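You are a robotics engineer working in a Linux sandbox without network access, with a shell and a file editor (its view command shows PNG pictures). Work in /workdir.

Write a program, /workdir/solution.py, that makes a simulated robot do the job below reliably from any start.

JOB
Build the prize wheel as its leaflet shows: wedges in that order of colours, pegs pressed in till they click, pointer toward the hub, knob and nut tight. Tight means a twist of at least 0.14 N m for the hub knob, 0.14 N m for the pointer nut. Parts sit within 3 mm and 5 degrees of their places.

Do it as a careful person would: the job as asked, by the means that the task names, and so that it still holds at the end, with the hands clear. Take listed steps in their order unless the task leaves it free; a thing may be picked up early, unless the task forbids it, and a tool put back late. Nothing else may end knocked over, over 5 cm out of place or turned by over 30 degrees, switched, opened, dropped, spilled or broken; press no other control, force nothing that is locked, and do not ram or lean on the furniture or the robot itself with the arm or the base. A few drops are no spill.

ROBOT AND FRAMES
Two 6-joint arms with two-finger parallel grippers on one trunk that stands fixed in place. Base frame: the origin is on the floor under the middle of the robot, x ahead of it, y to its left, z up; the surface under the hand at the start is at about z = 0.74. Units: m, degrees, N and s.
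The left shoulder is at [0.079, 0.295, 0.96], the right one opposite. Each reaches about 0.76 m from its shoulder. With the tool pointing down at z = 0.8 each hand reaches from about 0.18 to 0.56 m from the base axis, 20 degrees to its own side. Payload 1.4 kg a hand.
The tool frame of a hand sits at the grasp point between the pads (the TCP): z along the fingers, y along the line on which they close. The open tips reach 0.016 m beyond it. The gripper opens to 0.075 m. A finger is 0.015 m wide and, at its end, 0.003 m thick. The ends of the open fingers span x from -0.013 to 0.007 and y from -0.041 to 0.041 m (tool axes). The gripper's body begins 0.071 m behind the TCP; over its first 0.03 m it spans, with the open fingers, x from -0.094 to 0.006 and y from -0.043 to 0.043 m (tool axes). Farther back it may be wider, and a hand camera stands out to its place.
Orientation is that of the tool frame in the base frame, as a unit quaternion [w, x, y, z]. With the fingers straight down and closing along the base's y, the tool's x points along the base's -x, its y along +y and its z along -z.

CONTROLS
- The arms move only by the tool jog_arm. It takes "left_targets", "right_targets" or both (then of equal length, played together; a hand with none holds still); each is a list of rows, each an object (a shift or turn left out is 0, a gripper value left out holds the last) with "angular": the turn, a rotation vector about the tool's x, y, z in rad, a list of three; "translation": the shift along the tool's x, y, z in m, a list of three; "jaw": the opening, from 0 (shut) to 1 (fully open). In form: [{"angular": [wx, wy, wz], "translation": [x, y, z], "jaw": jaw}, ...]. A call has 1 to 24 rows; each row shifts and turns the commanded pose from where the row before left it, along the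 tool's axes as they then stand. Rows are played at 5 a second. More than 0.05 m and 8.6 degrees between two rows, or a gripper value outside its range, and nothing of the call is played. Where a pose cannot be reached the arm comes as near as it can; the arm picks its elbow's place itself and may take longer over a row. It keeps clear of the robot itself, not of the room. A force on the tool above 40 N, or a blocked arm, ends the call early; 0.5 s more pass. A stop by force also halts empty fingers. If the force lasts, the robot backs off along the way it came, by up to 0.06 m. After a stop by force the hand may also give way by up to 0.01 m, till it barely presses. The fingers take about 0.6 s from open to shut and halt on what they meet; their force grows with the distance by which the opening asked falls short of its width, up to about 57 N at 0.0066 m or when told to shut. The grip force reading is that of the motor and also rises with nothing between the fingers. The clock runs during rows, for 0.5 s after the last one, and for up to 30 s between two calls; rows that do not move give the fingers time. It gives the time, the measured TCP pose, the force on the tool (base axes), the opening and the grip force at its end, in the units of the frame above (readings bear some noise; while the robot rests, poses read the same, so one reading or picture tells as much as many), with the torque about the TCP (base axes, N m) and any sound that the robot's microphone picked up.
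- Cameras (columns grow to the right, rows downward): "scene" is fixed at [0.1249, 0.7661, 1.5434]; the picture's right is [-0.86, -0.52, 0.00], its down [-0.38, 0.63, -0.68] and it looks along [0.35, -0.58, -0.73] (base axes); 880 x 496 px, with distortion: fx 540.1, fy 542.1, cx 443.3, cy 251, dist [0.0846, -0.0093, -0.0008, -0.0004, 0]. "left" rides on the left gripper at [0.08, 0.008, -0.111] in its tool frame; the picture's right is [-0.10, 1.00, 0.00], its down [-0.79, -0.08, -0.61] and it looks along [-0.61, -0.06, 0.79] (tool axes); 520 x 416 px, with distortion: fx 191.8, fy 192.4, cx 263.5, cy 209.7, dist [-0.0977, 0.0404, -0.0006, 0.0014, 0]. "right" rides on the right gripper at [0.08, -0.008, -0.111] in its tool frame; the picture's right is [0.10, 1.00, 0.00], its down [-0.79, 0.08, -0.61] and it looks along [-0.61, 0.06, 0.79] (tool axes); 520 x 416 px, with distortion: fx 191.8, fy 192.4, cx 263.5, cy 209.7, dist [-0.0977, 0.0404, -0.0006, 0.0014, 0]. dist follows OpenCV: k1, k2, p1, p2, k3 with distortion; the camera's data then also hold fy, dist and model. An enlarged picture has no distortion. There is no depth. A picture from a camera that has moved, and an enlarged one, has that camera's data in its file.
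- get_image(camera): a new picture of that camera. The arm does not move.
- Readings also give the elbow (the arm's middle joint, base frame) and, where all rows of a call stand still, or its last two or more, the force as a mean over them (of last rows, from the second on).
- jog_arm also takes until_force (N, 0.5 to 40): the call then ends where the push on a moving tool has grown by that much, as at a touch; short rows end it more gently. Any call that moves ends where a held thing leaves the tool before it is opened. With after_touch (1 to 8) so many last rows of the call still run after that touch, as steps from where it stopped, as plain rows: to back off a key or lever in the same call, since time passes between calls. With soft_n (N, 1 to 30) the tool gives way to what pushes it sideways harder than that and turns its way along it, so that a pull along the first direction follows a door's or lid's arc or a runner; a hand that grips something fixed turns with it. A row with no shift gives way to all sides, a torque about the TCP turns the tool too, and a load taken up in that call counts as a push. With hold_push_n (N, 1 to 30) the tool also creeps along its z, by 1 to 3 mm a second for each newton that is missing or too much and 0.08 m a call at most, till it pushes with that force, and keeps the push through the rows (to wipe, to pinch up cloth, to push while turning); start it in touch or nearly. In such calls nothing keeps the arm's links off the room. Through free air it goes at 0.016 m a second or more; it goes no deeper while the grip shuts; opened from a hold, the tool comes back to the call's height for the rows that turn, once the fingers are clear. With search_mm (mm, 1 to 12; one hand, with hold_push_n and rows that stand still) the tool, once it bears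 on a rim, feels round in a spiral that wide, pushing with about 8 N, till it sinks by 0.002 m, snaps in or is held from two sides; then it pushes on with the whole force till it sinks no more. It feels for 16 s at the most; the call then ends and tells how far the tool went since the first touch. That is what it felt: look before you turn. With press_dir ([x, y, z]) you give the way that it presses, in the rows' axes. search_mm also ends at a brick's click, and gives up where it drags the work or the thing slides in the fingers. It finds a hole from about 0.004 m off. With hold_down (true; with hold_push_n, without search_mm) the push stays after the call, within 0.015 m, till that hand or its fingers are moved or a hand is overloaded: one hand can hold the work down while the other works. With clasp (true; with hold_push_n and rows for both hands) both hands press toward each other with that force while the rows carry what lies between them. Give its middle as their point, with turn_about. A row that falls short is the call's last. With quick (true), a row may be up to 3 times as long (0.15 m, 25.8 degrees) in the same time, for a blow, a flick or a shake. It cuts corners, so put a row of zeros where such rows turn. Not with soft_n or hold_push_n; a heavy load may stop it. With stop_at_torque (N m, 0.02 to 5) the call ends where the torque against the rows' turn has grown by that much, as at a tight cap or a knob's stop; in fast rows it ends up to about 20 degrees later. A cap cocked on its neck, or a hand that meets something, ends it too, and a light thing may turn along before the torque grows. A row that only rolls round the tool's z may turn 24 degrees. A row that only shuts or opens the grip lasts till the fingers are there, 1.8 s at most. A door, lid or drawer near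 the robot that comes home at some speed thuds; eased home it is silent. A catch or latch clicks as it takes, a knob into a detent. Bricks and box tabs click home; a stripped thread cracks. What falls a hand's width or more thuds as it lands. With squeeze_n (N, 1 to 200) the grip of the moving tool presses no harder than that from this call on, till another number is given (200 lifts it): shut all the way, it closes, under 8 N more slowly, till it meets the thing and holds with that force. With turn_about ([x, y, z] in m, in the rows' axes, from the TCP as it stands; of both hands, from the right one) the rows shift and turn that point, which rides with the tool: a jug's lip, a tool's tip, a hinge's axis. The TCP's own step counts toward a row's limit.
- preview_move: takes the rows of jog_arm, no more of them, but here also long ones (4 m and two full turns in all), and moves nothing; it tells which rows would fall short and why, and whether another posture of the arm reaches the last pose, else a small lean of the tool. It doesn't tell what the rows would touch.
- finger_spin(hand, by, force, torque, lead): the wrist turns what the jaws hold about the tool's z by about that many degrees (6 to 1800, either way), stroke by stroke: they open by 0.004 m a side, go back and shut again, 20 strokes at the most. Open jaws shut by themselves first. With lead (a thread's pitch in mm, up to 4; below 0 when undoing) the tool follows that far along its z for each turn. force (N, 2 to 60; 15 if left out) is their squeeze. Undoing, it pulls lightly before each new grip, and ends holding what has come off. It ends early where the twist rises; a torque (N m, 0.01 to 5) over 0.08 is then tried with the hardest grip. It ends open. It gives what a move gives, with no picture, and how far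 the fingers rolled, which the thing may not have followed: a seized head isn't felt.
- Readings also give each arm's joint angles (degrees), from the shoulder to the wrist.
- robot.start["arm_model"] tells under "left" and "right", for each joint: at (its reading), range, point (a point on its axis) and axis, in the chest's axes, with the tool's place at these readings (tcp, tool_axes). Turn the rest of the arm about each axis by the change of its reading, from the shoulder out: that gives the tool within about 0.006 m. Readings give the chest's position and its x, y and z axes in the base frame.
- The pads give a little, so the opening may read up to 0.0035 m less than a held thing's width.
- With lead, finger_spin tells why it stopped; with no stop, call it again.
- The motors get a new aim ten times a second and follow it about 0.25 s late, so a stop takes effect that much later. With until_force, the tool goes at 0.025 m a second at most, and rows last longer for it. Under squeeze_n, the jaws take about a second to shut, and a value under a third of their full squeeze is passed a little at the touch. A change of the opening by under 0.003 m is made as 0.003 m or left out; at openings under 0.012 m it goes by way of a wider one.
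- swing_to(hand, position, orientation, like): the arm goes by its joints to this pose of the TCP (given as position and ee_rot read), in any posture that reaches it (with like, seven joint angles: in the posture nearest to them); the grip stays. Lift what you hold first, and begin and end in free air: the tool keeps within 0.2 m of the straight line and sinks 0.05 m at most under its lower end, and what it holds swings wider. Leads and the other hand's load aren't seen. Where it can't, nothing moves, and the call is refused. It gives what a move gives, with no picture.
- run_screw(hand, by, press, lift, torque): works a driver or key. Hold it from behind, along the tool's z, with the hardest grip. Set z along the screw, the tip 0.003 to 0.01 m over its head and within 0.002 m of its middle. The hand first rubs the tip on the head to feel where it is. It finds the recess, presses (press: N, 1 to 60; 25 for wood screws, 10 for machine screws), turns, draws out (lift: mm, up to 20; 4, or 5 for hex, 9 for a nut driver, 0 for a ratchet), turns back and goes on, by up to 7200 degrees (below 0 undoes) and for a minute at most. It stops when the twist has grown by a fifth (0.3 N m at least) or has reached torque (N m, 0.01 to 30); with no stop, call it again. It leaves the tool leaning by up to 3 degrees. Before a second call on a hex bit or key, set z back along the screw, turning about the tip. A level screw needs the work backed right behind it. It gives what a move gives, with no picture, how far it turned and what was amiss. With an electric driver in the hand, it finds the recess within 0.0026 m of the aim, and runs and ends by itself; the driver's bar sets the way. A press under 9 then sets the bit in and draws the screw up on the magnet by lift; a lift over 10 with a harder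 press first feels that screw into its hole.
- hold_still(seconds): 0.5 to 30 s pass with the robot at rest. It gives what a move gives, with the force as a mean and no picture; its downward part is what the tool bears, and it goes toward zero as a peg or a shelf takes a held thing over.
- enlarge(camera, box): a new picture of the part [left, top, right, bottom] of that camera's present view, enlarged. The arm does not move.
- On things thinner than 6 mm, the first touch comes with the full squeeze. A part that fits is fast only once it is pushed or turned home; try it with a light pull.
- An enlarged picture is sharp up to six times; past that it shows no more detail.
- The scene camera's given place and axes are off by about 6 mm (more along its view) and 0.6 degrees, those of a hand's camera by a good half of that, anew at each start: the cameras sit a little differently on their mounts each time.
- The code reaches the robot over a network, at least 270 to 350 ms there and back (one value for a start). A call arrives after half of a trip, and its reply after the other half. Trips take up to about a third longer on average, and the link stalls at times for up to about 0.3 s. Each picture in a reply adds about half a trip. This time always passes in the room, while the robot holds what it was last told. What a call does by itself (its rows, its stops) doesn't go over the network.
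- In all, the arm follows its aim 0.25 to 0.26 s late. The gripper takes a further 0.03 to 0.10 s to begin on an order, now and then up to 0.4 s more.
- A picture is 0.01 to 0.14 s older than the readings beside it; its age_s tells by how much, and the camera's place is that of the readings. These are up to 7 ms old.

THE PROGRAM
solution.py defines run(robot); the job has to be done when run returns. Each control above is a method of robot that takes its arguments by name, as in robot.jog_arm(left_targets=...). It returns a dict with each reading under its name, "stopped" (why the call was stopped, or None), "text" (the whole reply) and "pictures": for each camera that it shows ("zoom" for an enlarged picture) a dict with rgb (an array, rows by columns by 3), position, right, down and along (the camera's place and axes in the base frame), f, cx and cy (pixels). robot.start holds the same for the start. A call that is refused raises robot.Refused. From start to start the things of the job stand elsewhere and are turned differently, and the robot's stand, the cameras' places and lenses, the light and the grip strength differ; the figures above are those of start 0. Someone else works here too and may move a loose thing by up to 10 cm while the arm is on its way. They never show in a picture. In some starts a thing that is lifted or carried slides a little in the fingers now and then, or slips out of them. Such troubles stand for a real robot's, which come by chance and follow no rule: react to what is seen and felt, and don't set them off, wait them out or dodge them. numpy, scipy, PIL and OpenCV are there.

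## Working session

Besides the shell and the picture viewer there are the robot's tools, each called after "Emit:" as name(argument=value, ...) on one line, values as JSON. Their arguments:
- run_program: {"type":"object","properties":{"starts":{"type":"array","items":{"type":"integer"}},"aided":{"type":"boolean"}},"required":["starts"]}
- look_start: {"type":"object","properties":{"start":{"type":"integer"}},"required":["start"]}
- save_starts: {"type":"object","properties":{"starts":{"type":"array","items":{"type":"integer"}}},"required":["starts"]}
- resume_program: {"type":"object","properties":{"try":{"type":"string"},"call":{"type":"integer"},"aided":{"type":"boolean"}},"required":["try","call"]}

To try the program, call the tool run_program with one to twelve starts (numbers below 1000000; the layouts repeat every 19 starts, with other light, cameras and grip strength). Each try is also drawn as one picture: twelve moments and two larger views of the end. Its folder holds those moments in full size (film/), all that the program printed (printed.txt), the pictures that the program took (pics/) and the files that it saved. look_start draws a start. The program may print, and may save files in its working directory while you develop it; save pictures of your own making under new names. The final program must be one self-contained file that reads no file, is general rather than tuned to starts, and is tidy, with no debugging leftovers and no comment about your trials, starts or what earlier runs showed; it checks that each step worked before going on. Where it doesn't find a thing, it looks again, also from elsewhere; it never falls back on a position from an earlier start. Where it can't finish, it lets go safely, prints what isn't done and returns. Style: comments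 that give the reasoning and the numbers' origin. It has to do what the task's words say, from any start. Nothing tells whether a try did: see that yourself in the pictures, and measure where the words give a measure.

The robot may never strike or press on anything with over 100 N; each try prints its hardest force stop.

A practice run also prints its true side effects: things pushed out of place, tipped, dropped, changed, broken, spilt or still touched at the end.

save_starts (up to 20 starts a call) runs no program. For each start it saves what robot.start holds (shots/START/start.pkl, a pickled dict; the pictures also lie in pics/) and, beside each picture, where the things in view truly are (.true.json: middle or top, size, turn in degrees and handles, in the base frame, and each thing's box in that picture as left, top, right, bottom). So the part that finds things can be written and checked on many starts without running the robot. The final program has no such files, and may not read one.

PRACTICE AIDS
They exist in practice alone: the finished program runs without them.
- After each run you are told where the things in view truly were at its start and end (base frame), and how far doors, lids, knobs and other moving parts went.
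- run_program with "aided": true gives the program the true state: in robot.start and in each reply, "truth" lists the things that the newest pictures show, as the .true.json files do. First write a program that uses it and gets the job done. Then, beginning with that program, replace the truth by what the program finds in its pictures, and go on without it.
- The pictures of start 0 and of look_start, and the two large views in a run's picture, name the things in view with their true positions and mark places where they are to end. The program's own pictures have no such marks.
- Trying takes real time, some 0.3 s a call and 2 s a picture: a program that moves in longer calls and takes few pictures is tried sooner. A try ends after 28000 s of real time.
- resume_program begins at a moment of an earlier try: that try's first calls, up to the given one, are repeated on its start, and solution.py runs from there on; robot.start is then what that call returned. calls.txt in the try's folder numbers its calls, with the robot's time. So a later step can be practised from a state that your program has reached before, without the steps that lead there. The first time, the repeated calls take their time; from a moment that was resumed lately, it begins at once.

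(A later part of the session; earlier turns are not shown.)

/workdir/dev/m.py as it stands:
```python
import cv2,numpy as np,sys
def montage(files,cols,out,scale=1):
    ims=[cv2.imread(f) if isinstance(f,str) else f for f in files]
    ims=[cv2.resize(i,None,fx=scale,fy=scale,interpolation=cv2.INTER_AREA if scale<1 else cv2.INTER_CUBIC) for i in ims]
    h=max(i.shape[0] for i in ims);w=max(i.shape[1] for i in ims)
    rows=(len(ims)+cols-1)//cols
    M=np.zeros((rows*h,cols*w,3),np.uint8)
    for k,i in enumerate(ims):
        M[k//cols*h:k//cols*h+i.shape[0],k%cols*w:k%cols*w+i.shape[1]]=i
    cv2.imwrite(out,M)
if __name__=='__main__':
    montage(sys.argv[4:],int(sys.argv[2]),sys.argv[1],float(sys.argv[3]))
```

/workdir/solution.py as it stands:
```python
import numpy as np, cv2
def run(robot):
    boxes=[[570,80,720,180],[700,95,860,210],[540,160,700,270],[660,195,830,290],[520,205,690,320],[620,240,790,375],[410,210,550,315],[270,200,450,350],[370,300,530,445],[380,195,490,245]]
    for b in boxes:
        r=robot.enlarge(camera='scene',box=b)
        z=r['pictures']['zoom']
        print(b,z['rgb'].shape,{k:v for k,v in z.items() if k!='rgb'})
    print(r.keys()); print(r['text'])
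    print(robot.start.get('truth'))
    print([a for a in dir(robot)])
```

View /workdir/dev/a.png

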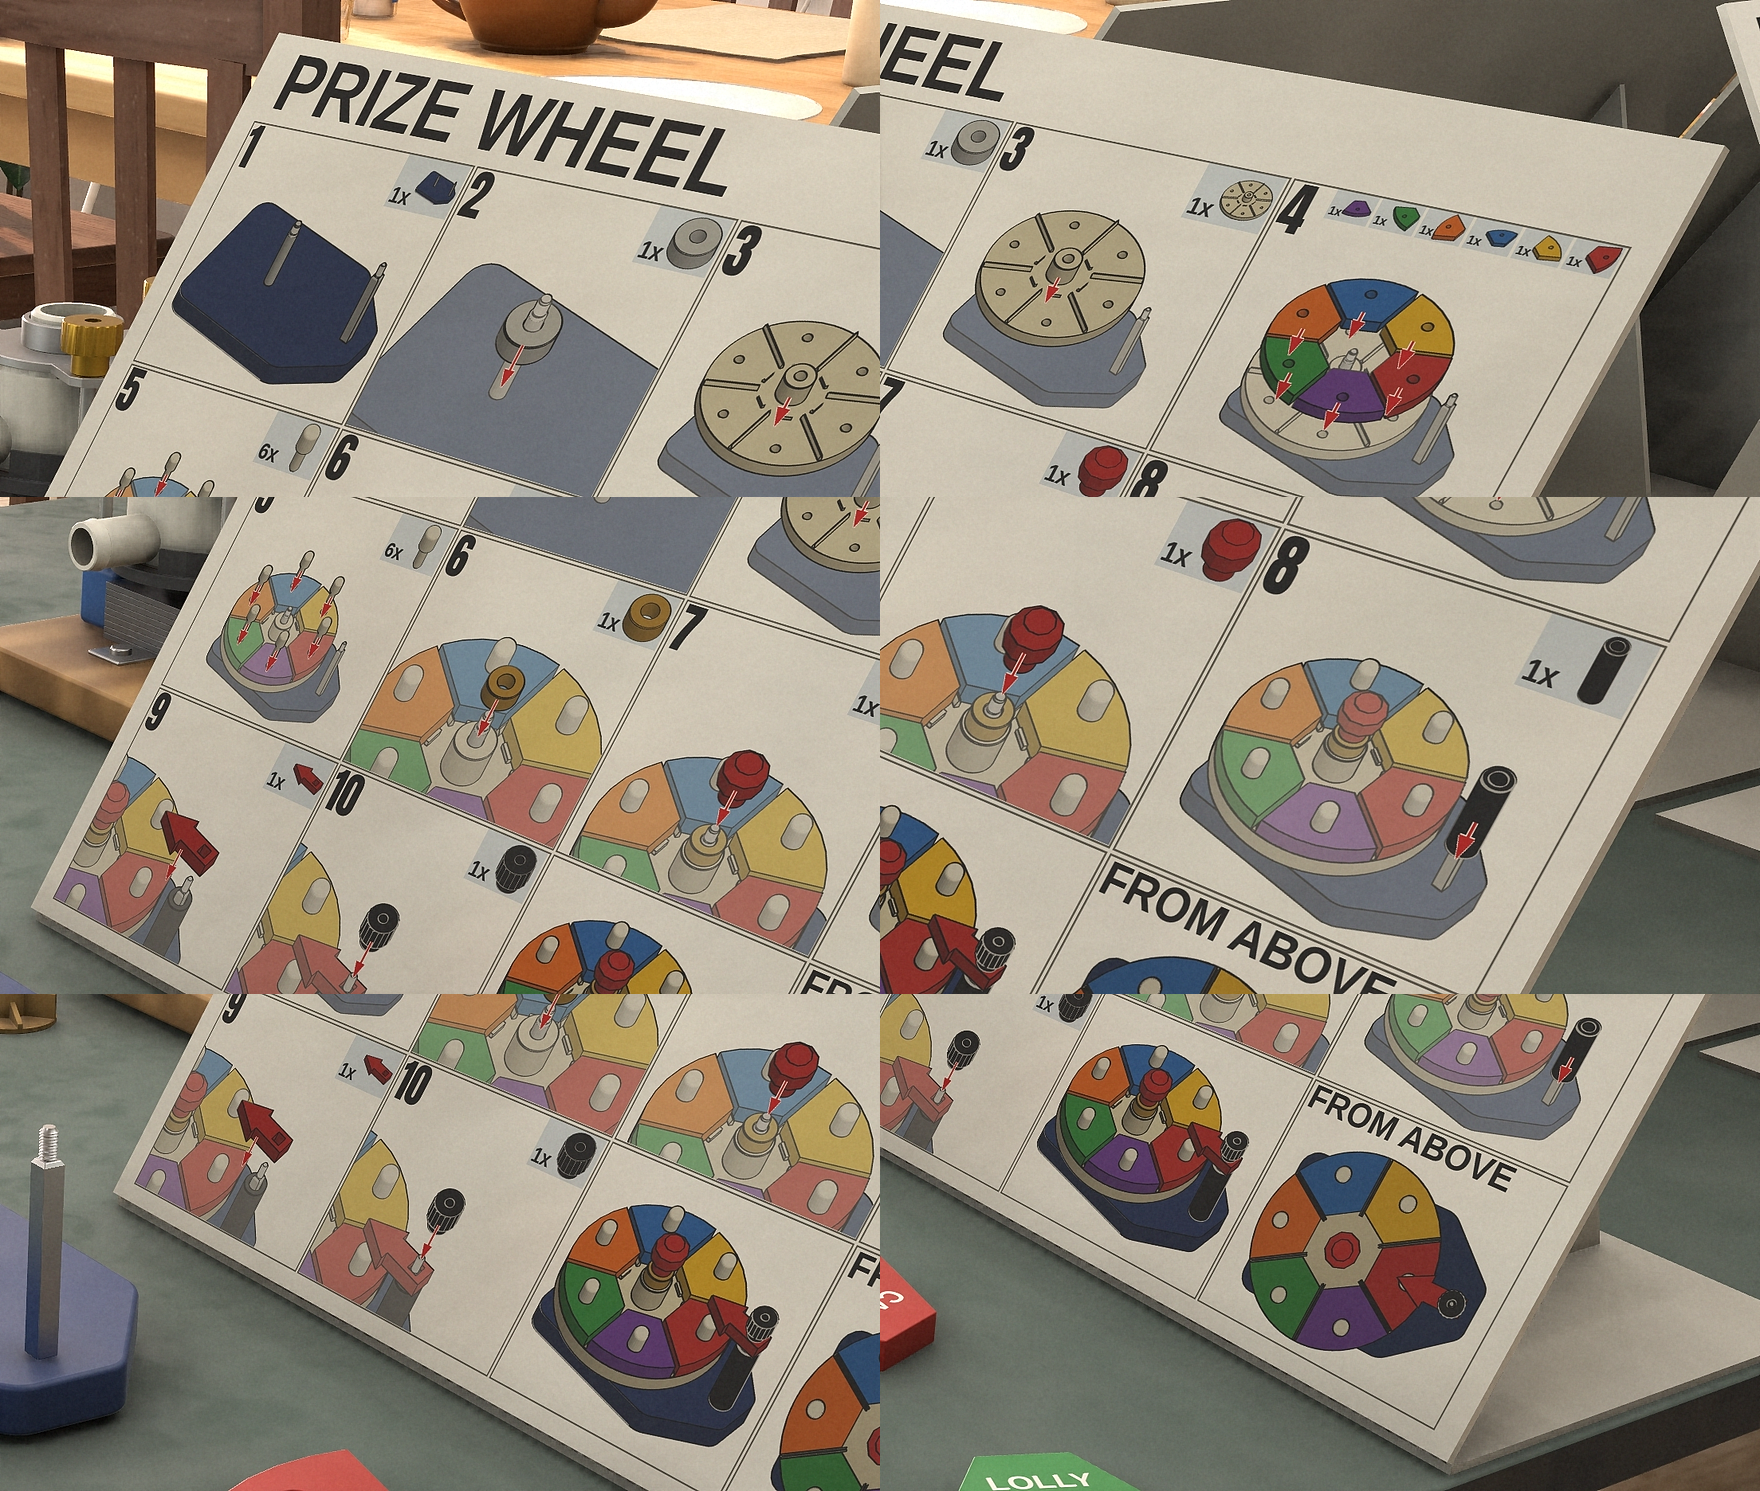

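View /workdir/dev/b.png

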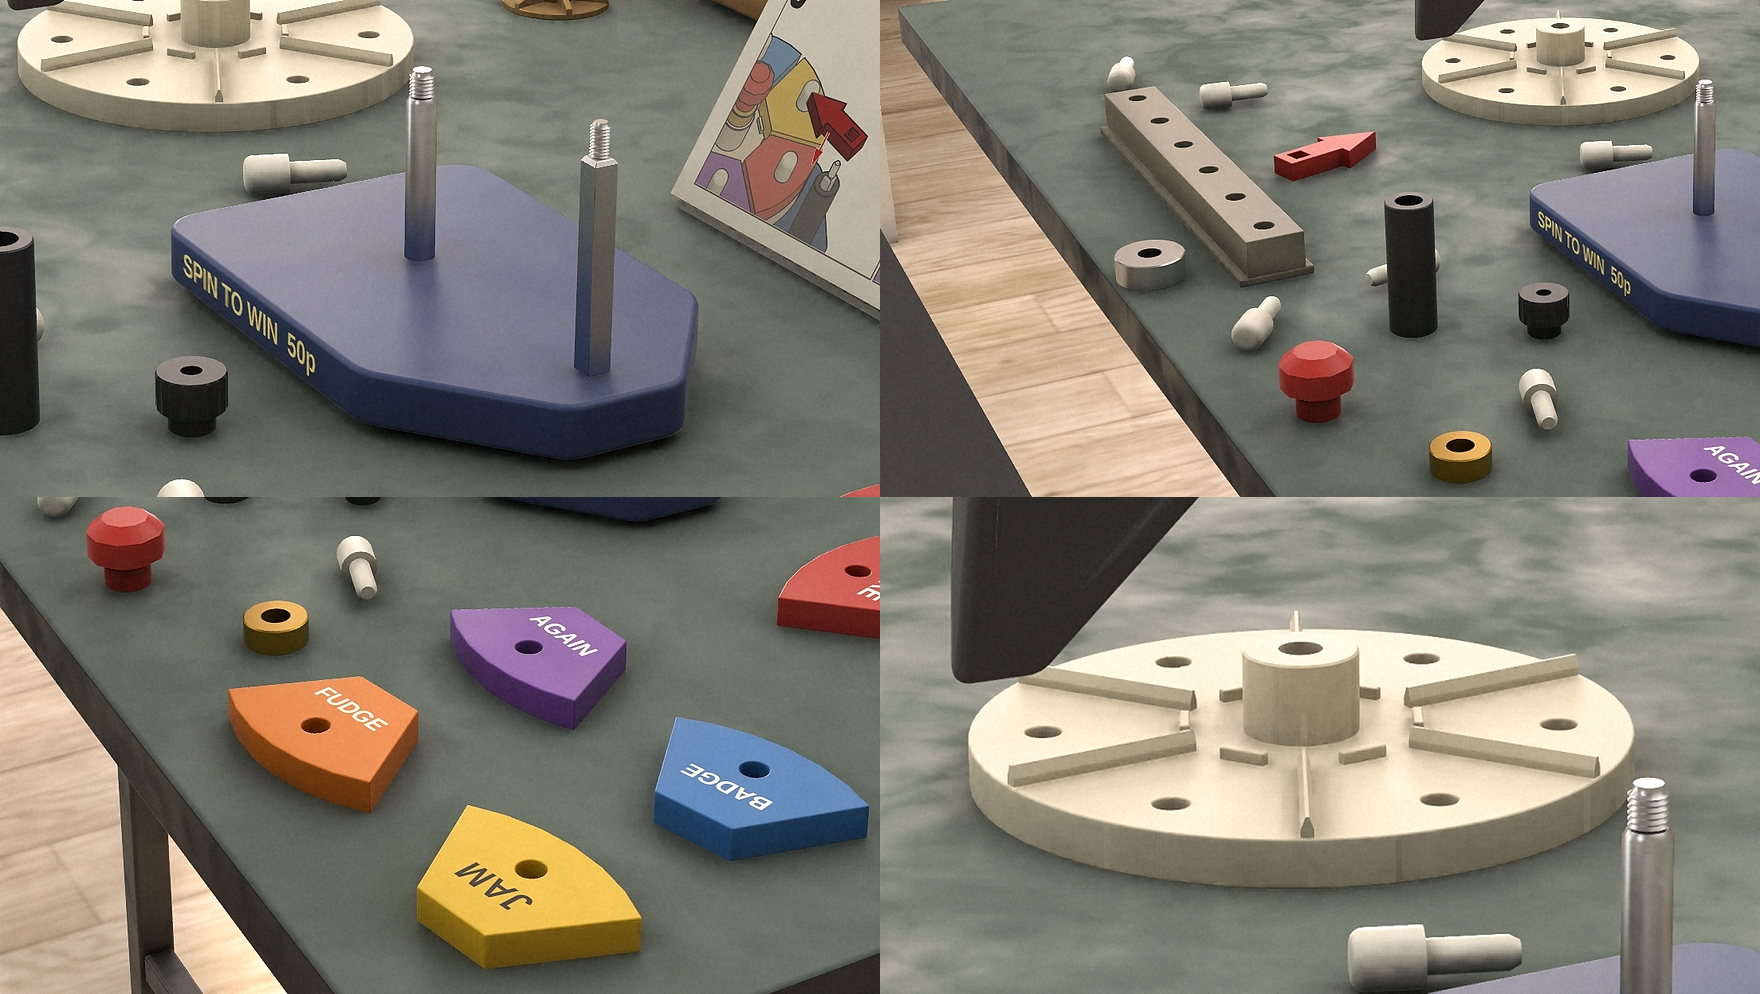

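```bash
cd /workdir; cat > dev/lay.py <<'E'
import json,pickle,numpy as np
for s in range(19):
    T=json.load(open(f'shots/{s}/pics/000_scene.true.json'))['things']
    d=pickle.load(open(f'shots/{s}/start.pkl','rb'))
    o=f'{s:2d} sh_z={d["chest position"][2]:.3f} tz={T[0]["foot_top_z"][0]} '
    def dist(t): 
        c=t['centre'];return np.hypot(c[0]-.06,c[1]-.3),np.hypot(c[0]-.06,c[1]+.3)
    for t in T:
        if t['name'] in('wheel stand',): o+='stand(%.2f,%.2f,%d) L%.2f R%.2f '%(*t['centre'][:2],t['yaw'],*dist(t))
        if t['name'] in('wheel disc',): o+='disc(%.2f,%.2f) L%.2f '%(*t['centre'][:2],dist(t)[0])
    o+='wedgeR '+' '.join('%.2f'%dist(t)[1] for t in T if t['name']=='prize wedge')
    o+=' small '+' '.join('%s%.2f'%(t['name'].split()[-1][:2],min(dist(t))) for t in T if t['name'] not in('prize wedge','wheel stand','wheel disc'))
    print(o,len(T))
    p=d['pictures']
    print('     cam',p['scene']['position'],p['scene']['f'],'hand f',p['left']['f'],p['right']['f'],p['left']['cx'],p['left']['cy'],p['left']['dist'][:2],p['left']['rgb'].shape, set(t['tilt'] for t in T))
E
python3 dev/lay.py; pip list 2>/dev/null; which gcc g++ cc
```

```text
 0 sh_z=0.960 tz=0.74 stand(0.61,0.12,-89) L0.58 R0.70 disc(0.66,0.39) L0.60 wedgeR 0.66 0.48 0.53 0.43 0.60 0.56 small be0.45 co0.42 po0.38 po0.43 pe0.31 pe0.39 pe0.41 pe0.49 16
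     cam [0.1249 0.7661 1.5434] 540.1 hand f 191.8 191.8 263.5 209.7 [-0.0977  0.0404] (416, 520, 3) {0, 91}
 1 sh_z=0.960 tz=0.74 stand(0.54,-0.08,-90) L0.61 R0.53 disc(0.60,0.20) L0.54 wedgeR 0.50 0.30 0.38 0.28 0.49 0.37 small be0.35 co0.32 po0.40 po0.40 pe0.37 pe0.55 pe0.36 pe0.37 16
     cam [ 0.0626 -0.8693  1.1472] 651.5 hand f 191.8 191.8 263.5 209.7 [-0.0977  0.0404] (416, 520, 3) {0, 90, 91}
 2 sh_z=0.960 tz=0.74 stand(0.59,0.07,-90) L0.58 R0.65 disc(0.67,0.30) L0.61 wedgeR 0.59 0.33 0.48 0.37 0.60 0.51 small be0.44 co0.40 po0.44 po0.45 pe0.46 pe0.48 pe0.69 pe0.49 16
     cam [0.1646 1.0101 1.09  ] 612.5 hand f 191.8 191.8 263.5 209.7 [-0.0977  0.0404] (416, 520, 3) {0, 91}
 3 sh_z=0.960 tz=0.74 stand(0.56,-0.03,-89) L0.60 R0.57 disc(0.56,0.24) L0.50 wedgeR 0.51 0.27 0.41 0.27 0.53 0.38 small be0.66 co0.58 po0.44 po0.32 pe0.46 pe0.37 pe0.49 pe0.42 16
     cam [ 0.1421 -0.9813  1.7026] 651.5 hand f 191.8 191.8 263.5 209.7 [-0.0977  0.0404] (416, 520, 3) {0, 90, 91}
 4 sh_z=0.960 tz=0.74 stand(0.60,0.06,-85) L0.60 R0.65 disc(0.62,0.34) L0.56 wedgeR 0.56 0.32 0.44 0.37 0.57 0.47 small be0.50 co0.42 po0.46 po0.43 pe0.54 pe0.39 pe0.54 pe0.50 16
     cam [ 0.0969 -0.893   1.6719] 651.5 hand f 191.8 191.8 263.5 209.7 [-0.0977  0.0404] (416, 520, 3) {0, 90, 91}
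 5 sh_z=0.960 tz=0.74 stand(0.64,-0.08,-90) L0.69 R0.62 disc(0.66,0.14) L0.62 wedgeR 0.62 0.42 0.55 0.35 0.63 0.52 small be0.56 co0.48 po0.50 po0.44 pe0.38 pe0.51 pe0.50 pe0.54 16
     cam [ 0.0052 -1.022   1.5632] 651.5 hand f 191.8 191.8 263.5 209.7 [-0.0977  0.0404] (416, 520, 3) {0, 91}
 6 sh_z=0.960 tz=0.74 stand(0.54,0.02,-90) L0.56 R0.58 disc(0.60,0.37) L0.54 wedgeR 0.59 0.32 0.44 0.37 0.53 0.49 small be0.45 co0.45 po0.60 po0.38 pe0.34 pe0.43 pe0.59 pe0.41 16
     cam [0.0498 0.8303 1.3661] 620.6 hand f 191.8 191.8 263.5 209.7 [-0.0977  0.0404] (416, 520, 3) {0, 90, 91}
 7 sh_z=0.960 tz=0.74 stand(0.56,-0.03,-95) L0.60 R0.57 disc(0.60,0.29) L0.54 wedgeR 0.54 0.32 0.41 0.35 0.52 0.43 small be0.36 co0.32 po0.44 po0.38 pe0.38 pe0.28 pe0.36 pe0.41 16
     cam [ 0.1489 -0.7689  1.383 ] 614.9 hand f 191.8 191.8 263.5 209.7 [-0.0977  0.0404] (416, 520, 3) {0, 91}
 8 sh_z=0.960 tz=0.74 stand(0.63,-0.04,-89) L0.66 R0.63 disc(0.66,0.23) L0.60 wedgeR 0.66 0.41 0.50 0.40 0.61 0.52 small be0.42 co0.49 po0.45 po0.51 pe0.50 pe0.50 pe0.47 pe0.42 16
     cam [ 0.3658 -0.8378  1.3818] 561.7 hand f 191.8 191.8 263.5 209.7 [-0.0977  0.0404] (416, 520, 3) {0, 90, 91}
 9 sh_z=0.960 tz=0.74 stand(0.64,-0.08,-90) L0.69 R0.62 disc(0.69,0.16) L0.65 wedgeR 0.61 0.42 0.53 0.43 0.62 0.52 small be0.69 co0.36 po0.44 po0.50 pe0.36 pe0.49 pe0.44 pe0.49 16
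     cam [ 0.334  -0.6815  1.6368] 639.5 hand f 191.8 191.8 263.5 209.7 [-0.0977  0.0404] (416, 520, 3) {0, 91}
10 sh_z=0.960 tz=0.74 stand(0.63,0.04,-95) L0.63 R0.66 disc(0.62,0.31) L0.56 wedgeR 0.58 0.35 0.50 0.46 0.59 0.41 small be0.43 co0.53 po0.44 po0.44 pe0.47 pe0.40 pe0.44 pe0.36 16
     cam [0.2533 0.2309 1.837 ] 467.8 hand f 191.8 191.8 263.5 209.7 [-0.0977  0.0404] (416, 520, 3) {0, 90, 91}
11 sh_z=0.960 tz=0.74 stand(0.54,0.02,-90) L0.56 R0.58 disc(0.60,0.28) L0.55 wedgeR 0.53 0.31 0.40 0.33 0.55 0.43 small be0.40 co0.42 po0.64 po0.35 pe0.41 pe0.36 pe0.63 pe0.43 16
     cam [-0.0403  0.9548  1.7128] 649.7 hand f 191.8 191.8 263.5 209.7 [-0.0977  0.0404] (416, 520, 3) {0, 91}
12 sh_z=0.960 tz=0.74 stand(0.54,-0.02,-84) L0.58 R0.56 disc(0.51,0.20) L0.46 wedgeR 0.53 0.32 0.43 0.38 0.53 0.41 small be0.25 co0.41 po0.62 po0.38 pe0.33 pe0.36 pe0.27 pe0.47 16
     cam [-0.217  -0.9221  2.136 ] 651.5 hand f 191.8 191.8 263.5 209.7 [-0.0977  0.0404] (416, 520, 3) {0, 90, 91}
13 sh_z=0.960 tz=0.74 stand(0.57,0.03,-81) L0.58 R0.61 disc(0.56,0.35) L0.50 wedgeR 0.54 0.27 0.39 0.37 0.50 0.45 small be0.25 co0.41 po0.35 po0.42 pe0.34 pe0.36 pe0.33 pe0.28 16
     cam [ 0.1157 -0.9921  1.564 ] 651.5 hand f 191.8 191.8 263.5 209.7 [-0.0977  0.0404] (416, 520, 3) {0, 91}
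14 sh_z=0.960 tz=0.74 stand(0.60,0.12,-88) L0.57 R0.68 disc(0.64,0.41) L0.59 wedgeR 0.61 0.37 0.48 0.45 0.56 0.55 small be0.45 co0.40 po0.40 po0.48 pe0.53 pe0.46 pe0.41 pe0.37 16
     cam [ 0.2422 -0.4997  1.6781] 650.4 hand f 191.8 191.8 263.5 209.7 [-0.0977  0.0404] (416, 520, 3) {0, 91}
15 sh_z=0.960 tz=0.74 stand(0.54,-0.03,-90) L0.58 R0.55 disc(0.57,0.18) L0.53 wedgeR 0.53 0.33 0.43 0.34 0.52 0.43 small be0.38 co0.44 po0.43 po0.39 pe0.38 pe0.51 pe0.38 pe0.36 16
     cam [-0.0061 -0.9462  1.6188] 651.5 hand f 191.8 191.8 263.5 209.7 [-0.0977  0.0404] (416, 520, 3) {0, 91}
16 sh_z=0.960 tz=0.74 stand(0.62,0.07,-90) L0.60 R0.67 disc(0.61,0.32) L0.55 wedgeR 0.62 0.34 0.46 0.42 0.60 0.51 small be0.47 co0.55 po0.57 po0.40 pe0.43 pe0.43 pe0.39 pe0.32 16
     cam [ 0.1345 -0.4347  1.6636] 651.5 hand f 191.8 191.8 263.5 209.7 [-0.0977  0.0404] (416, 520, 3) {0, 91}
17 sh_z=0.960 tz=0.74 stand(0.61,0.04,-86) L0.61 R0.65 disc(0.62,0.30) L0.56 wedgeR 0.57 0.33 0.44 0.43 0.60 0.49 small be0.37 co0.43 po0.44 po0.47 pe0.42 pe0.44 pe0.48 pe0.41 16
     cam [0.0703 0.7134 1.3938] 640.9 hand f 191.8 191.8 263.5 209.7 [-0.0977  0.0404] (416, 520, 3) {0, 91}
18 sh_z=0.960 tz=0.74 stand(0.61,0.01,-91) L0.63 R0.63 disc(0.69,0.26) L0.63 wedgeR 0.63 0.41 0.54 0.42 0.63 0.51 small be0.45 co0.50 po0.57 po0.48 pe0.44 pe0.47 pe0.52 pe0.42 16
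     cam [0.2021 0.6879 1.5144] 524.9 hand f 191.8 191.8 263.5 209.7 [-0.0977  0.0404] (416, 520, 3) {0, 90, 91}which: no gcc in (/usr/local/sbin:/usr/local/bin:/usr/sbin:/usr/bin:/sbin:/bin)
which: no g++ in (/usr/local/sbin:/usr/local/bin:/usr/sbin:/usr/bin:/sbin:/bin)
which: no cc in (/usr/local/sbin:/usr/local/bin:/usr/sbin:/usr/bin:/sbin:/bin)
```

```bash
cd /workdir; cat > dev/kin0.py <<'E'
import numpy as np, cv2, time
from scipy.spatial.transform import Rotation as Rot
def rv(v): return cv2.Rodrigues(np.asarray(v,float))[0]
def logr(R): return Rot.from_matrix(R).as_rotvec()
def quat2R(q): return Rot.from_quat([q[1],q[2],q[3],q[0]]).as_matrix()
def R2quat(R):
    q=Rot.from_matrix(R).as_quat(); return [float(q[3]),float(q[0]),float(q[1]),float(q[2])]
def toolR(az,tilt):
    # az: heading of tool's -x (deg); tilt forward (deg)
    return rv([0,0,np.radians(az)])@rv([0,-np.radians(tilt),0])@np.diag([-1.,1,-1])
class Kin:
    def __init__(s,start,side):
        m=start['arm_model'][side]; k=[0,1,3,4,5,6]
        C=np.array(start['chest axes']).T; c=np.array(start['chest position'])
        s.q0=np.radians(np.array(m['at'])[k]); s.lim=np.radians(np.array(m['range'])[k])
        s.pt=np.array(m['point'])[k]@C.T+c; s.ax=np.array(m['axis'])[k]@C.T
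        s.ax/=np.linalg.norm(s.ax,axis=1)[:,None]
        s.p0=C@np.array(m['tcp'])+c; s.R0=Rot.from_matrix(C@np.array(m['tool_axes']).T).as_matrix()
    def fk(s,q,jac=False):
        R=np.eye(3);t=np.zeros(3);A=[];P=[]
        for i in range(6):
            A.append(R@s.ax[i]);P.append(R@s.pt[i]+t)
            Ri=rv(s.ax[i]*(q[i]-s.q0[i])); t=R@(s.pt[i]-Ri@s.pt[i])+t; R=R@Ri
        p=R@s.p0+t;Rt=R@s.R0
        if not jac: return p,Rt
        A=np.array(A);P=np.array(P)
        return p,Rt,np.vstack([np.cross(A,p-P).T,A.T])
    def ik(s,p,R,q=None):
        q=(s.q0 if q is None else q).copy()
        for it in range(60):
            pc,Rc,J=s.fk(q,True)
            e=np.r_[p-pc,0.25*logr(R@Rc.T)]; J[3:]*=0.25
            if np.linalg.norm(e)<2e-4: return q
            dq=J.T@np.linalg.solve(J@J.T+1e-4*np.eye(6),e)
            dq*=min(1,0.5/np.abs(dq).max())
            q=np.clip(q+dq,s.lim[:,0],s.lim[:,1])
        return None
class Arm:
    def __init__(s,robot,side):
        s.robot=robot;s.side=side;s.r=robot.start;s.p,s.R=s.meas();s.jaw=1.0
    def meas(s): return np.array(s.r[s.side+'_position']),quat2R(s.r[s.side+'_ee_rot'])
    def rows(s,p,R,step=0.04,ang=7.5,n=None):
        w=logr(s.R.T@R)
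        if n is None: n=int(max(1,np.ceil(np.linalg.norm(p-s.p)/step),np.ceil(np.degrees(np.linalg.norm(w))/ang)))
        d=(p-s.p)/n;out=[];Rc=s.R
        for i in range(n):
            out.append({'translation':(Rc.T@d).tolist(),'angular':(w/n).tolist()});Rc=Rc@rv(w/n)
        return out
    def go(s,p,R=None,jaw=None,step=0.04,ang=7.5,n=None,show=True,**kw):
        p=np.array(p,float);R=s.R if R is None else R
        rows=s.rows(p,R,step,ang,n)
        if jaw is not None:
            for r in rows:r['jaw']=jaw
        t0=time.time()
        for i in range(0,len(rows),24):
            s.r=s.robot.jog_arm(**{s.side+'_targets':rows[i:i+24]},**kw)
        s.p,s.R=p,R
        if show:s.show('go %.1fs'%(time.time()-t0))
        return s.r
    def show(s,tag=''):
        p,R=s.meas();r=s.r;k=s.side
        print(tag,'t=%.1f'%r['t'],'p',p,'err mm',np.round((p-s.p)*1e3,1),'deg',np.round(np.degrees(logr(R@s.R.T)),1),'F',r[k+'_contact_force'],'M',r[k+'_moment'],'gap',r[k+'_finger_gap'],r[k+'_grasp_force'],'q',r[k+'_joint angles'],r['stopped'],list(r.get('pictures',{})))
E
cat > dev/reach.py <<'E'
import sys;sys.path.insert(0,'dev')
from kin0 import *
import pickle
st=pickle.load(open('shots/0/start.pkl','rb'))
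K=Kin(st,'left')
print(np.round(K.pt,4),np.round(K.ax,3))
for z in (0.75,0.80,0.87):
  print('z',z)
  for tilt in (-30,-15,0,15,30,40,50,60,70):
    o=''
    for az in (0,30,60,90,110):
        ok=[]
        for d in np.arange(0.1,0.8,0.01):
            q0=np.radians([0,30,90,45,90,0])
            if K.ik(np.array([0.06+d,0.3,z]),toolR(az,tilt),q0) is not None: ok.append(d)
        o+=' az%d: %s'%(az,'%.2f-%.2f'%(min(ok),max(ok)) if ok else '-')
    print(' tilt',tilt,o)
E
python3 dev/reach.py
cat dev/kin0.py > solution.py; cat >> solution.py <<'E'
def run(robot):
    L=Arm(robot,'left');R=Arm(robot,'right')
    print(L.go(L.p+[0,0,0.0])['text'])
    L.go([0.40,0.25,0.92],toolR(0,0))
    print(L.r['text'])
    L.go(L.p)
    L.go(L.p+[0.001,0,0]);L.go(L.p+[0.001,0,0]);L.go(L.p+[0.002,0,0]);L.go(L.p+[0.002,0,0]);L.go(L.p+[0.002,0,0])
    L.go(L.p+[-0.002,0,0]);L.go(L.p+[-0.002,0,0]);L.go(L.p+[-0.002,0,0]);L.go(L.p+[-0.002,0,0])
    for i in range(4):L.go(L.p+[0,0.002,0])
    for i in range(4):L.go(L.p+[0,-0.002,0])
    for i in range(4):L.go(L.p+[0,0,0.002])
    for i in range(4):L.go(L.p+[0,0,-0.002])
    t=time.time();r=robot.get_image(camera='left');print('img',time.time()-t,r.keys(),r['text'])
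    t=time.time();r=robot.enlarge(camera='left',box=[160,110,360,310]);print('enl',time.time()-t,r['pictures']['zoom']['rgb'].shape,r['pictures']['zoom']['f'])
    t=time.time();r=robot.enlarge(camera='left',box=[0,0,520,416]);print('enl',time.time()-t,r['pictures']['zoom']['rgb'].shape,r['pictures']['zoom']['f'])
    t=time.time();r=robot.enlarge(camera='left',box=[220,170,300,250]);print('enl',time.time()-t,r['pictures']['zoom']['rgb'].shape,r['pictures']['zoom']['f'])
    t=time.time();r=robot.hold_still(seconds=0.5);print('hold',time.time()-t,r['text'])
    print(robot.preview_move(left_targets=[{'translation':[-0.3,0,0]}]))
E
```

```text
[[0.06   0.2999 0.9191]
 [0.0793 0.2947 0.96  ]
 [0.1306 0.2813 1.2186]
 [0.3736 0.2168 1.2386]
 [0.4119 0.2067 1.1646]
 [0.3739 0.217  1.1293]] [[ 0.     0.    -1.   ]
 [ 0.256  0.967  0.   ]
 [ 0.256  0.967  0.   ]
 [ 0.256  0.967  0.   ]
 [ 0.967 -0.256  0.002]
 [-0.004 -0.007  1.   ]]
z 0.75
 tilt -30  az0: 0.10-0.35 az30: 0.10-0.37 az60: 0.10-0.43 az90: 0.10-0.51 az110: 0.10-0.57
 tilt -15  az0: 0.10-0.43 az30: 0.10-0.44 az60: 0.10-0.47 az90: 0.10-0.52 az110: 0.10-0.56
 tilt 0  az0: 0.10-0.49 az30: 0.10-0.49 az60: 0.10-0.51 az90: 0.10-0.53 az110: 0.11-0.54
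 tilt 15  az0: 0.12-0.55 az30: 0.12-0.55 az60: 0.11-0.54 az90: 0.10-0.53 az110: 0.10-0.52
 tilt 30  az0: 0.19-0.61 az30: 0.17-0.60 az60: 0.13-0.57 az90: 0.10-0.53 az110: -
 tilt 40  az0: 0.23-0.65 az30: 0.21-0.64 az60: 0.10-0.59 az90: 0.18-0.52 az110: -
 tilt 50  az0: 0.26-0.69 az30: 0.23-0.67 az60: 0.13-0.60 az90: 0.29-0.51 az110: -
 tilt 60  az0: 0.33-0.71 az30: 0.25-0.69 az60: 0.17-0.62 az90: 0.46-0.48 az110: -
 tilt 70  az0: 0.42-0.73 az30: 0.15-0.71 az60: 0.22-0.63 az90: - az110: -
z 0.8
 tilt -30  az0: 0.10-0.34 az30: 0.10-0.36 az60: 0.10-0.42 az90: 0.10-0.51 az110: 0.10-0.57
 tilt -15  az0: 0.10-0.42 az30: 0.10-0.43 az60: 0.10-0.47 az90: 0.10-0.52 az110: 0.10-0.55
 tilt 0  az0: 0.10-0.48 az30: 0.10-0.49 az60: 0.10-0.50 az90: 0.10-0.52 az110: 0.10-0.54
 tilt 15  az0: 0.10-0.54 az30: 0.10-0.54 az60: 0.10-0.53 az90: 0.10-0.52 az110: 0.10-0.52
 tilt 30  az0: 0.16-0.61 az30: 0.13-0.60 az60: 0.10-0.56 az90: 0.10-0.52 az110: -
 tilt 40  az0: 0.21-0.65 az30: 0.18-0.63 az60: 0.10-0.58 az90: 0.18-0.51 az110: -
 tilt 50  az0: 0.26-0.69 az30: 0.22-0.67 az60: 0.13-0.60 az90: 0.29-0.50 az110: -
 tilt 60  az0: 0.30-0.72 az30: 0.26-0.69 az60: 0.17-0.62 az90: 0.46-0.47 az110: -
 tilt 70  az0: 0.37-0.74 az30: 0.28-0.72 az60: 0.22-0.64 az90: - az110: -
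z 0.87
 tilt -30  az0: 0.10-0.29 az30: 0.10-0.32 az60: 0.10-0.39 az90: 0.10-0.49 az110: 0.10-0.56
 tilt -15  az0: 0.10-0.38 az30: 0.10-0.40 az60: 0.10-0.44 az90: 0.10-0.50 az110: 0.10-0.54
 tilt 0  az0: 0.10-0.46 az30: 0.10-0.47 az60: 0.10-0.48 az90: 0.10-0.50 az110: 0.10-0.52
 tilt 15  az0: 0.10-0.53 az30: 0.10-0.53 az60: 0.10-0.52 az90: 0.10-0.50 az110: 0.10-0.49
 tilt 30  az0: 0.10-0.59 az30: 0.10-0.58 az60: 0.10-0.55 az90: 0.10-0.50 az110: -
 tilt 40  az0: 0.11-0.64 az30: 0.10-0.62 az60: 0.10-0.57 az90: 0.18-0.49 az110: -
 tilt 50  az0: 0.15-0.68 az30: 0.10-0.66 az60: 0.13-0.59 az90: 0.29-0.47 az110: -
 tilt 60  az0: 0.26-0.71 az30: 0.13-0.69 az60: 0.17-0.61 az90: - az110: -
 tilt 70  az0: 0.31-0.74 az30: 0.15-0.72 az60: 0.22-0.63 az90: - az110: -
```

Emit:
run_program(starts=[1])

```text
start 1: the program ran to its end; ended at 33 s after 34 calls; force stops 0; side effects: none; picture: runs/004_start1/film.png
truly, at the start (base frame, m): wheel stand middle [0.54, -0.081, 0.79], turned -90.0 degrees; thrust bearing middle [0.303, 0.042, 0.746], turned 5.0 degrees; wheel disc middle [0.596, 0.203, 0.756], turned 154.0 degrees; prize wedge middle [0.563, -0.271, 0.746], turned 106.0 degrees; prize wedge middle [0.349, -0.373, 0.746], turned 12.0 degrees; prize wedge middle [0.439, -0.36, 0.746], turned 18.0 degrees; prize wedge middle [0.34, -0.266, 0.746], turned -167.0 degrees; prize wedge middle [0.536, -0.399, 0.746], turned -113.0 degrees; prize wedge middle [0.429, -0.255, 0.746], turned -175.0 degrees; hub collar middle [0.355, -0.189, 0.745], turned 147.0 degrees; pointer post middle [0.388, -0.066, 0.77], turned 37.0 degrees; pointer middle [0.429, 0.139, 0.745], turned -164.0 degrees; wheel peg middle [0.327, -0.04, 0.747], turned 144.0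 degrees; wheel peg middle [0.557, 0.063, 0.747], turned 164.0 degrees; wheel peg middle [0.414, 0.249, 0.747], turned 85.0 degrees; wheel peg middle [0.4, -0.167, 0.747], turned 159.0 degrees
truly, at the end (base frame, m): wheel stand middle [0.54, -0.081, 0.79], turned -90.0 degrees; thrust bearing middle [0.303, 0.042, 0.746], turned 5.0 degrees; wheel disc middle [0.596, 0.203, 0.756], turned 154.0 degrees; prize wedge middle [0.563, -0.271, 0.746], turned 106.0 degrees; prize wedge middle [0.349, -0.373, 0.746], turned 12.0 degrees; prize wedge middle [0.439, -0.36, 0.746], turned 18.0 degrees; prize wedge middle [0.34, -0.266, 0.746], turned -167.0 degrees; prize wedge middle [0.536, -0.399, 0.746], turned -113.0 degrees; prize wedge middle [0.429, -0.255, 0.746], turned -175.0 degrees; hub collar middle [0.355, -0.189, 0.745], turned 147.0 degrees; pointer post middle [0.388, -0.066, 0.77], turned 37.0 degrees; pointer middle [0.429, 0.139, 0.745], turned -164.0 degrees; wheel peg middle [0.327, -0.04, 0.747], turned 144.0 degrees; wheel peg middle [0.557, 0.063, 0.747], turned 164.0 degrees; wheel peg middle [0.414, 0.249, 0.747], turned 85.0 degrees; wheel peg middle [0.4, -0.167, 0.747], turned 159.0 degrees
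99  0.2537 0.9192] err mm [-1.   3.7 -6.8] deg [0.7 0.7 0. ] F [0.7, 0.3, -2.5] M [0.04, -0.06, 0.0] gap 0.075 0.1 q [7.1, 26.9, 0.0, 85.1, 68.8, 90.6, 7.2] None []
go 0.3s t=25.6 p [0.3989 0.2536 0.9206] err mm [-1.1  3.6 -7.4] deg [0.7 0.8 0. ] F [-3.3, 0.8, -1.9] M [0.06, -0.04, -0.01] gap 0.075 0.1 q [7.1, 27.0, 0.0, 84.8, 69.2, 90.6, 7.2] None []
go 0.7s t=26.6 p [0.3992 0.2537 0.9206] err mm [-0.8  3.7 -5.4] deg [0.7 0.8 0. ] F [-0.7, 0.4, -1.8] M [0.03, -0.01, -0.02] gap 0.075 0.1 q [7.1, 27.0, 0.0, 84.8, 69.1, 90.6, 7.1] None []
go 0.3s t=27.6 p [0.3996 0.2536 0.9205] err mm [-0.4  3.6 -3.5] deg [0.6 0.7 0. ] F [0.1, 0.4, 0.8] M [0.04, 0.0, -0.03] gap 0.075 0.1 q [7.1, 27.0, 0.0, 84.8, 69.0, 90.6, 7.2] None []
go 0.3s t=28.6 p [0.4    0.2535 0.9204] err mm [ 0.   3.5 -1.6] deg [0.6 0.5 0. ] F [2.8, 0.2, 0.9] M [0.05, 0.02, -0.03] gap 0.075 0.1 q [7.1, 27.0, 0.0, 84.8, 68.9, 90.6, 7.2] None []
go 0.3s t=29.7 p [0.3995 0.2535 0.919 ] err mm [-0.5  3.5 -1. ] deg [0.6 0.6 0. ] F [-0.8, -0.4, -0.8] M [0.03, 0.03, -0.02] gap 0.075 0.0 q [7.1, 27.0, 0.0, 85.1, 68.6, 90.5, 7.2] None []
img 0.6471691131591797 dict_keys(['stopped', 'text', 'taken', 'pictures']) taken
enl 0.5434868335723877 (417, 520, 3) 382.8
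enl 0.5996866226196289 (417, 520, 3) 181.7
enl 0.8234767913818359 (417, 520, 3) 994.0
hold 0.4377017021179199 t: 32.8
left_position: [0.3994, 0.2535, 0.9191]
left_ee_rot: [-0.005, 0.0, 1.0, 0.005]
left_contact_force: [2.6, -0.1, 0.1]
left_mean force: [2.05, 0.26, 0.64]
left_moment: [0.01, 0.03, -0.01]
left_finger_gap: 0.075
left_grasp_force: 0.0
left_joint angles: [7.1, 26.9, 0.0, 85.1, 68.6, 90.5, 7.2]
left_elbow: [0.1991, 0.2829, 1.195]
right_position: [0.3107, -0.243, 0.9627]
right_ee_rot: [0.002, -0.002, 1.0, 0.004]
right_contact_force: [0.9, 0.2, 0.0]
right_mean force: [-0.11, 0.16, 0.04]
right_moment: [-0.02, 0.01, -0.02]
right_finger_gap: 0.075
right_grasp_force: 0.0
right_joint angles: [10.7, 5.9, 0.0, 102.2, 71.5, 89.5, 10.5]
right_elbow: [0.1071, -0.2909, 1.2229]
chest position: [0.0001, 0.0001, 0.9602]
chest axes: [[1.0, 0.0, 0.0], [0.0, 1.0, 0.0], [0.0, 0.0, 1.0]]
{'stopped': None, 'text': 'left hand would fall short: row 1 (row 1: joint 4 at its end (1 is at the shoulder); short by 0.2 m and 0.0 degrees; no clear posture reaches the last pose from here)', 'left hand would fall short': 'row 1 (row 1: joint 4 at its end (1 is at the shoulder); short by 0.2 m and 0.0 degrees; no clear posture reaches the last pose from here)', 'pictures': {}}
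```

```bash
cd /workdir; grep '^go' runs/004_start1/printed.txt | cut -c1-220; ls runs/004_start1/pics; python3 dev/m.py dev/a.png 2 1.5 $(ls runs/004_start1/pics/0[1-9]*.png)
```

```text
go 0.3s t=0.9 p [0.2714 0.0449 0.964 ] err mm [0.2 0.1 0. ] deg [0. 0. 0.] F [0.8, 0.3, -0.6] M [0.04, 0.03, 0.01] gap 0.075 0.0 q [45.2, 19.0, 0.0, 85.8, 74.5, 90.4, 45.0] None []
go 0.6s t=3.1 p [0.3948 0.2504 0.9227] err mm [-5.2  0.4  2.7] deg [ 0.7 -0.2  0.2] F [-5.8, -0.2, -1.1] M [0.08, 0.02, 0.11] gap 0.075 0.1 q [7.7, 25.1, 0.0, 86.9, 68.0, 90.6, 7.9] None []
go 0.3s t=4.1 p [0.395  0.2508 0.9227] err mm [-5.   0.8  2.7] deg [ 0.7 -0.2  0.3] F [-4.2, 1.0, -0.7] M [0.05, -0.01, 0.05] gap 0.075 0.1 q [7.6, 25.1, 0.0, 86.9, 67.9, 90.6, 7.9] None []
go 0.3s t=5.1 p [0.3966 0.2509 0.9213] err mm [-4.4  0.9  1.3] deg [ 0.7 -0.1  0.3] F [-3.6, 0.5, 0.3] M [0.04, 0.01, 0.04] gap 0.075 0.1 q [7.6, 25.6, 0.0, 86.5, 67.9, 90.6, 7.9] None []
go 0.5s t=6.1 p [0.3978 0.2511 0.9213] err mm [-4.2  1.1  1.3] deg [ 0.7 -0.1  0.2] F [-6.0, 0.1, -2.1] M [0.07, -0.05, 0.04] gap 0.075 0.1 q [7.5, 25.8, 0.0, 86.1, 68.0, 90.6, 7.7] None []
go 0.3s t=7.2 p [0.4009 0.2509 0.9218] err mm [-3.1  0.9  1.8] deg [ 0.5 -0.5  0.2] F [-4.9, 0.1, -1.0] M [0.07, -0.03, 0.03] gap 0.075 0.1 q [7.5, 26.2, 0.0, 85.4, 68.0, 90.6, 7.8] None []
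go 0.3s t=8.2 p [0.4034 0.2505 0.9211] err mm [-2.6  0.5  1.1] deg [ 0.5 -0.6  0.2] F [-4.1, 0.8, -0.9] M [0.06, -0.03, 0.03] gap 0.075 0.1 q [7.5, 26.7, 0.0, 84.8, 68.0, 90.6, 7.7] None []
go 0.3s t=9.2 p [0.4068 0.2506 0.9213] err mm [-1.2  0.6  1.3] deg [ 0.5 -0.8  0.2] F [-4.4, 0.0, -0.9] M [0.08, -0.07, 0.03] gap 0.075 0.1 q [7.4, 27.2, 0.0, 84.0, 68.0, 90.6, 7.6] None []
go 0.2s t=10.2 p [0.4071 0.2505 0.9215] err mm [1.1 0.5 1.5] deg [ 0.5 -0.9  0.2] F [-1.3, -0.1, -0.5] M [0.06, -0.05, 0.0] gap 0.075 0.0 q [7.5, 27.2, 0.0, 84.0, 68.0, 90.6, 7.6] None []
go 0.6s t=11.2 p [0.4065 0.2506 0.921 ] err mm [2.5 0.6 1. ] deg [ 0.5 -0.8  0.2] F [1.5, -0.4, 0.8] M [0.06, 0.02, 0.01] gap 0.075 0.1 q [7.5, 27.1, 0.0, 84.2, 68.0, 90.6, 7.7] None []
go 0.3s t=12.2 p [0.4028 0.2508 0.918 ] err mm [ 0.8  0.8 -2. ] deg [ 0.6 -0.1  0.2] F [2.1, -0.5, 1.8] M [0.04, 0.01, 0.0] gap 0.075 0.1 q [7.4, 27.1, 0.0, 85.0, 67.9, 90.6, 7.6] None []
go 0.3s t=13.2 p [0.3992 0.2514 0.9164] err mm [-0.8  1.4 -3.6] deg [0.7 0.6 0.2] F [-0.4, -1.2, 0.0] M [0.06, -0.02, 0.0] gap 0.075 0.1 q [7.5, 27.1, 0.0, 85.6, 68.1, 90.6, 7.7] None []
go 0.3s t=14.2 p [0.3995 0.2519 0.9164] err mm [-0.5 -0.1 -3.6] deg [0.7 0.6 0.2] F [2.1, -1.1, -0.6] M [0.06, -0.01, 0.03] gap 0.075 0.0 q [7.4, 27.0, 0.0, 85.6, 68.0, 90.6, 7.6] None []
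go 0.3s t=15.3 p [0.3999 0.2541 0.9164] err mm [-0.1  0.1 -3.6] deg [0.7 0.5 0.3] F [3.7, -0.3, 0.2] M [0.02, -0.01, 0.05] gap 0.075 0.3 q [7.0, 27.0, 0.0, 85.6, 68.0, 90.6, 7.4] None []
go 0.6s t=16.3 p [0.4001 0.2565 0.9165] err mm [ 0.1  0.5 -3.5] deg [0.7 0.5 0.3] F [4.0, -1.2, 0.1] M [0.06, 0.0, 0.04] gap 0.075 0.1 q [6.7, 27.0, 0.0, 85.6, 68.0, 90.6, 7.1] None []
go 0.4s t=17.3 p [0.4003 0.258  0.9165] err mm [ 0.3  0.  -3.5] deg [0.7 0.5 0.3] F [1.7, -0.5, 0.5] M [0.06, 0.06, 0.03] gap 0.075 0.0 q [6.4, 27.0, 0.0, 85.6, 68.0, 90.6, 6.8] None []
go 0.3s t=18.4 p [0.4002 0.2576 0.9165] err mm [ 0.2  1.6 -3.5] deg [0.7 0.5 0.3] F [3.2, -0.4, 1.5] M [0.01, -0.01, 0.01] gap 0.075 0.0 q [6.5, 27.0, 0.0, 85.6, 68.0, 90.6, 6.9] None []
go 0.3s t=19.4 p [0.3998 0.2564 0.9163] err mm [-0.2  2.4 -3.7] deg [0.7 0.6 0.2] F [2.8, -0.1, 0.2] M [0.04, 0.03, -0.03] gap 0.075 0.0 q [6.7, 27.0, 0.0, 85.6, 68.0, 90.6, 6.9] None []
go 0.3s t=20.4 p [0.3998 0.2558 0.9164] err mm [-0.2  3.8 -3.6] deg [0.6 0.6 0.1] F [0.9, 0.3, -0.2] M [0.08, -0.01, -0.06] gap 0.075 0.1 q [6.8, 27.0, 0.0, 85.6, 68.0, 90.6, 7.0] None []
go 0.7s t=21.4 p [0.3995 0.2537 0.9165] err mm [-0.5  3.7 -3.5] deg [0.6 0.6 0.1] F [-0.9, 0.4, 0.3] M [0.05, 0.03, -0.04] gap 0.075 0.1 q [7.1, 27.0, 0.0, 85.6, 68.1, 90.6, 7.2] None []
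go 0.4s t=22.5 p [0.3992 0.2538 0.9168] err mm [-0.8  3.8 -5.2] deg [0.7 0.7 0. ] F [0.1, 0.9, -1.9] M [0.04, -0.03, -0.01] gap 0.075 0.1 q [7.1, 27.0, 0.0, 85.6, 68.1, 90.6, 7.1] None []
go 0.3s t=23.5 p [0.399  0.2537 0.9176] err mm [-1.   3.7 -6.4] deg [0.7 0.7 0. ] F [1.7, 0.3, -0.9] M [0.04, -0.06, -0.05] gap 0.075 0.1 q [7.1, 27.0, 0.0, 85.5, 68.3, 90.6, 7.2] None []
go 0.3s t=24.6 p [0.399  0.2537 0.9192] err mm [-1.   3.7 -6.8] deg [0.7 0.7 0. ] F [0.7, 0.3, -2.5] M [0.04, -0.06, 0.0] gap 0.075 0.1 q [7.1, 26.9, 0.0, 85.1, 68.8, 90.6, 7.2] None []
go 0.3s t=25.6 p [0.3989 0.2536 0.9206] err mm [-1.1  3.6 -7.4] deg [0.7 0.8 0. ] F [-3.3, 0.8, -1.9] M [0.06, -0.04, -0.01] gap 0.075 0.1 q [7.1, 27.0, 0.0, 84.8, 69.2, 90.6, 7.2] None []
go 0.7s t=26.6 p [0.3992 0.2537 0.9206] err mm [-0.8  3.7 -5.4] deg [0.7 0.8 0. ] F [-0.7, 0.4, -1.8] M [0.03, -0.01, -0.02] gap 0.075 0.1 q [7.1, 27.0, 0.0, 84.8, 69.1, 90.6, 7.1] None []
go 0.3s t=27.6 p [0.3996 0.2536 0.9205] err mm [-0.4  3.6 -3.5] deg [0.6 0.7 0. ] F [0.1, 0.4, 0.8] M [0.04, 0.0, -0.03] gap 0.075 0.1 q [7.1, 27.0, 0.0, 84.8, 69.0, 90.6, 7.2] None []
go 0.3s t=28.6 p [0.4    0.2535 0.9204] err mm [ 0.   3.5 -1.6] deg [0.6 0.5 0. ] F [2.8, 0.2, 0.9] M [0.05, 0.02, -0.03] gap 0.075 0.1 q [7.1, 27.0, 0.0, 84.8, 68.9, 90.6, 7.2] None []
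go 0.3s t=29.7 p [0.3995 0.2535 0.919 ] err mm [-0.5  3.5 -1. ] deg [0.6 0.6 0. ] F [-0.8, -0.4, -0.8] M [0.03, 0.03, -0.02] gap 0.075 0.0 q [7.1, 27.0, 0.0, 85.1, 68.6, 90.5, 7.2] None []
000_left.json
000_left.png
000_right.json
000_right.png
000_scene.json
000_scene.png
034_left.json
034_left.png
035_zoom.json
035_zoom.png
036_zoom.json
036_zoom.png
038_zoom.json
038_zoom.png
```

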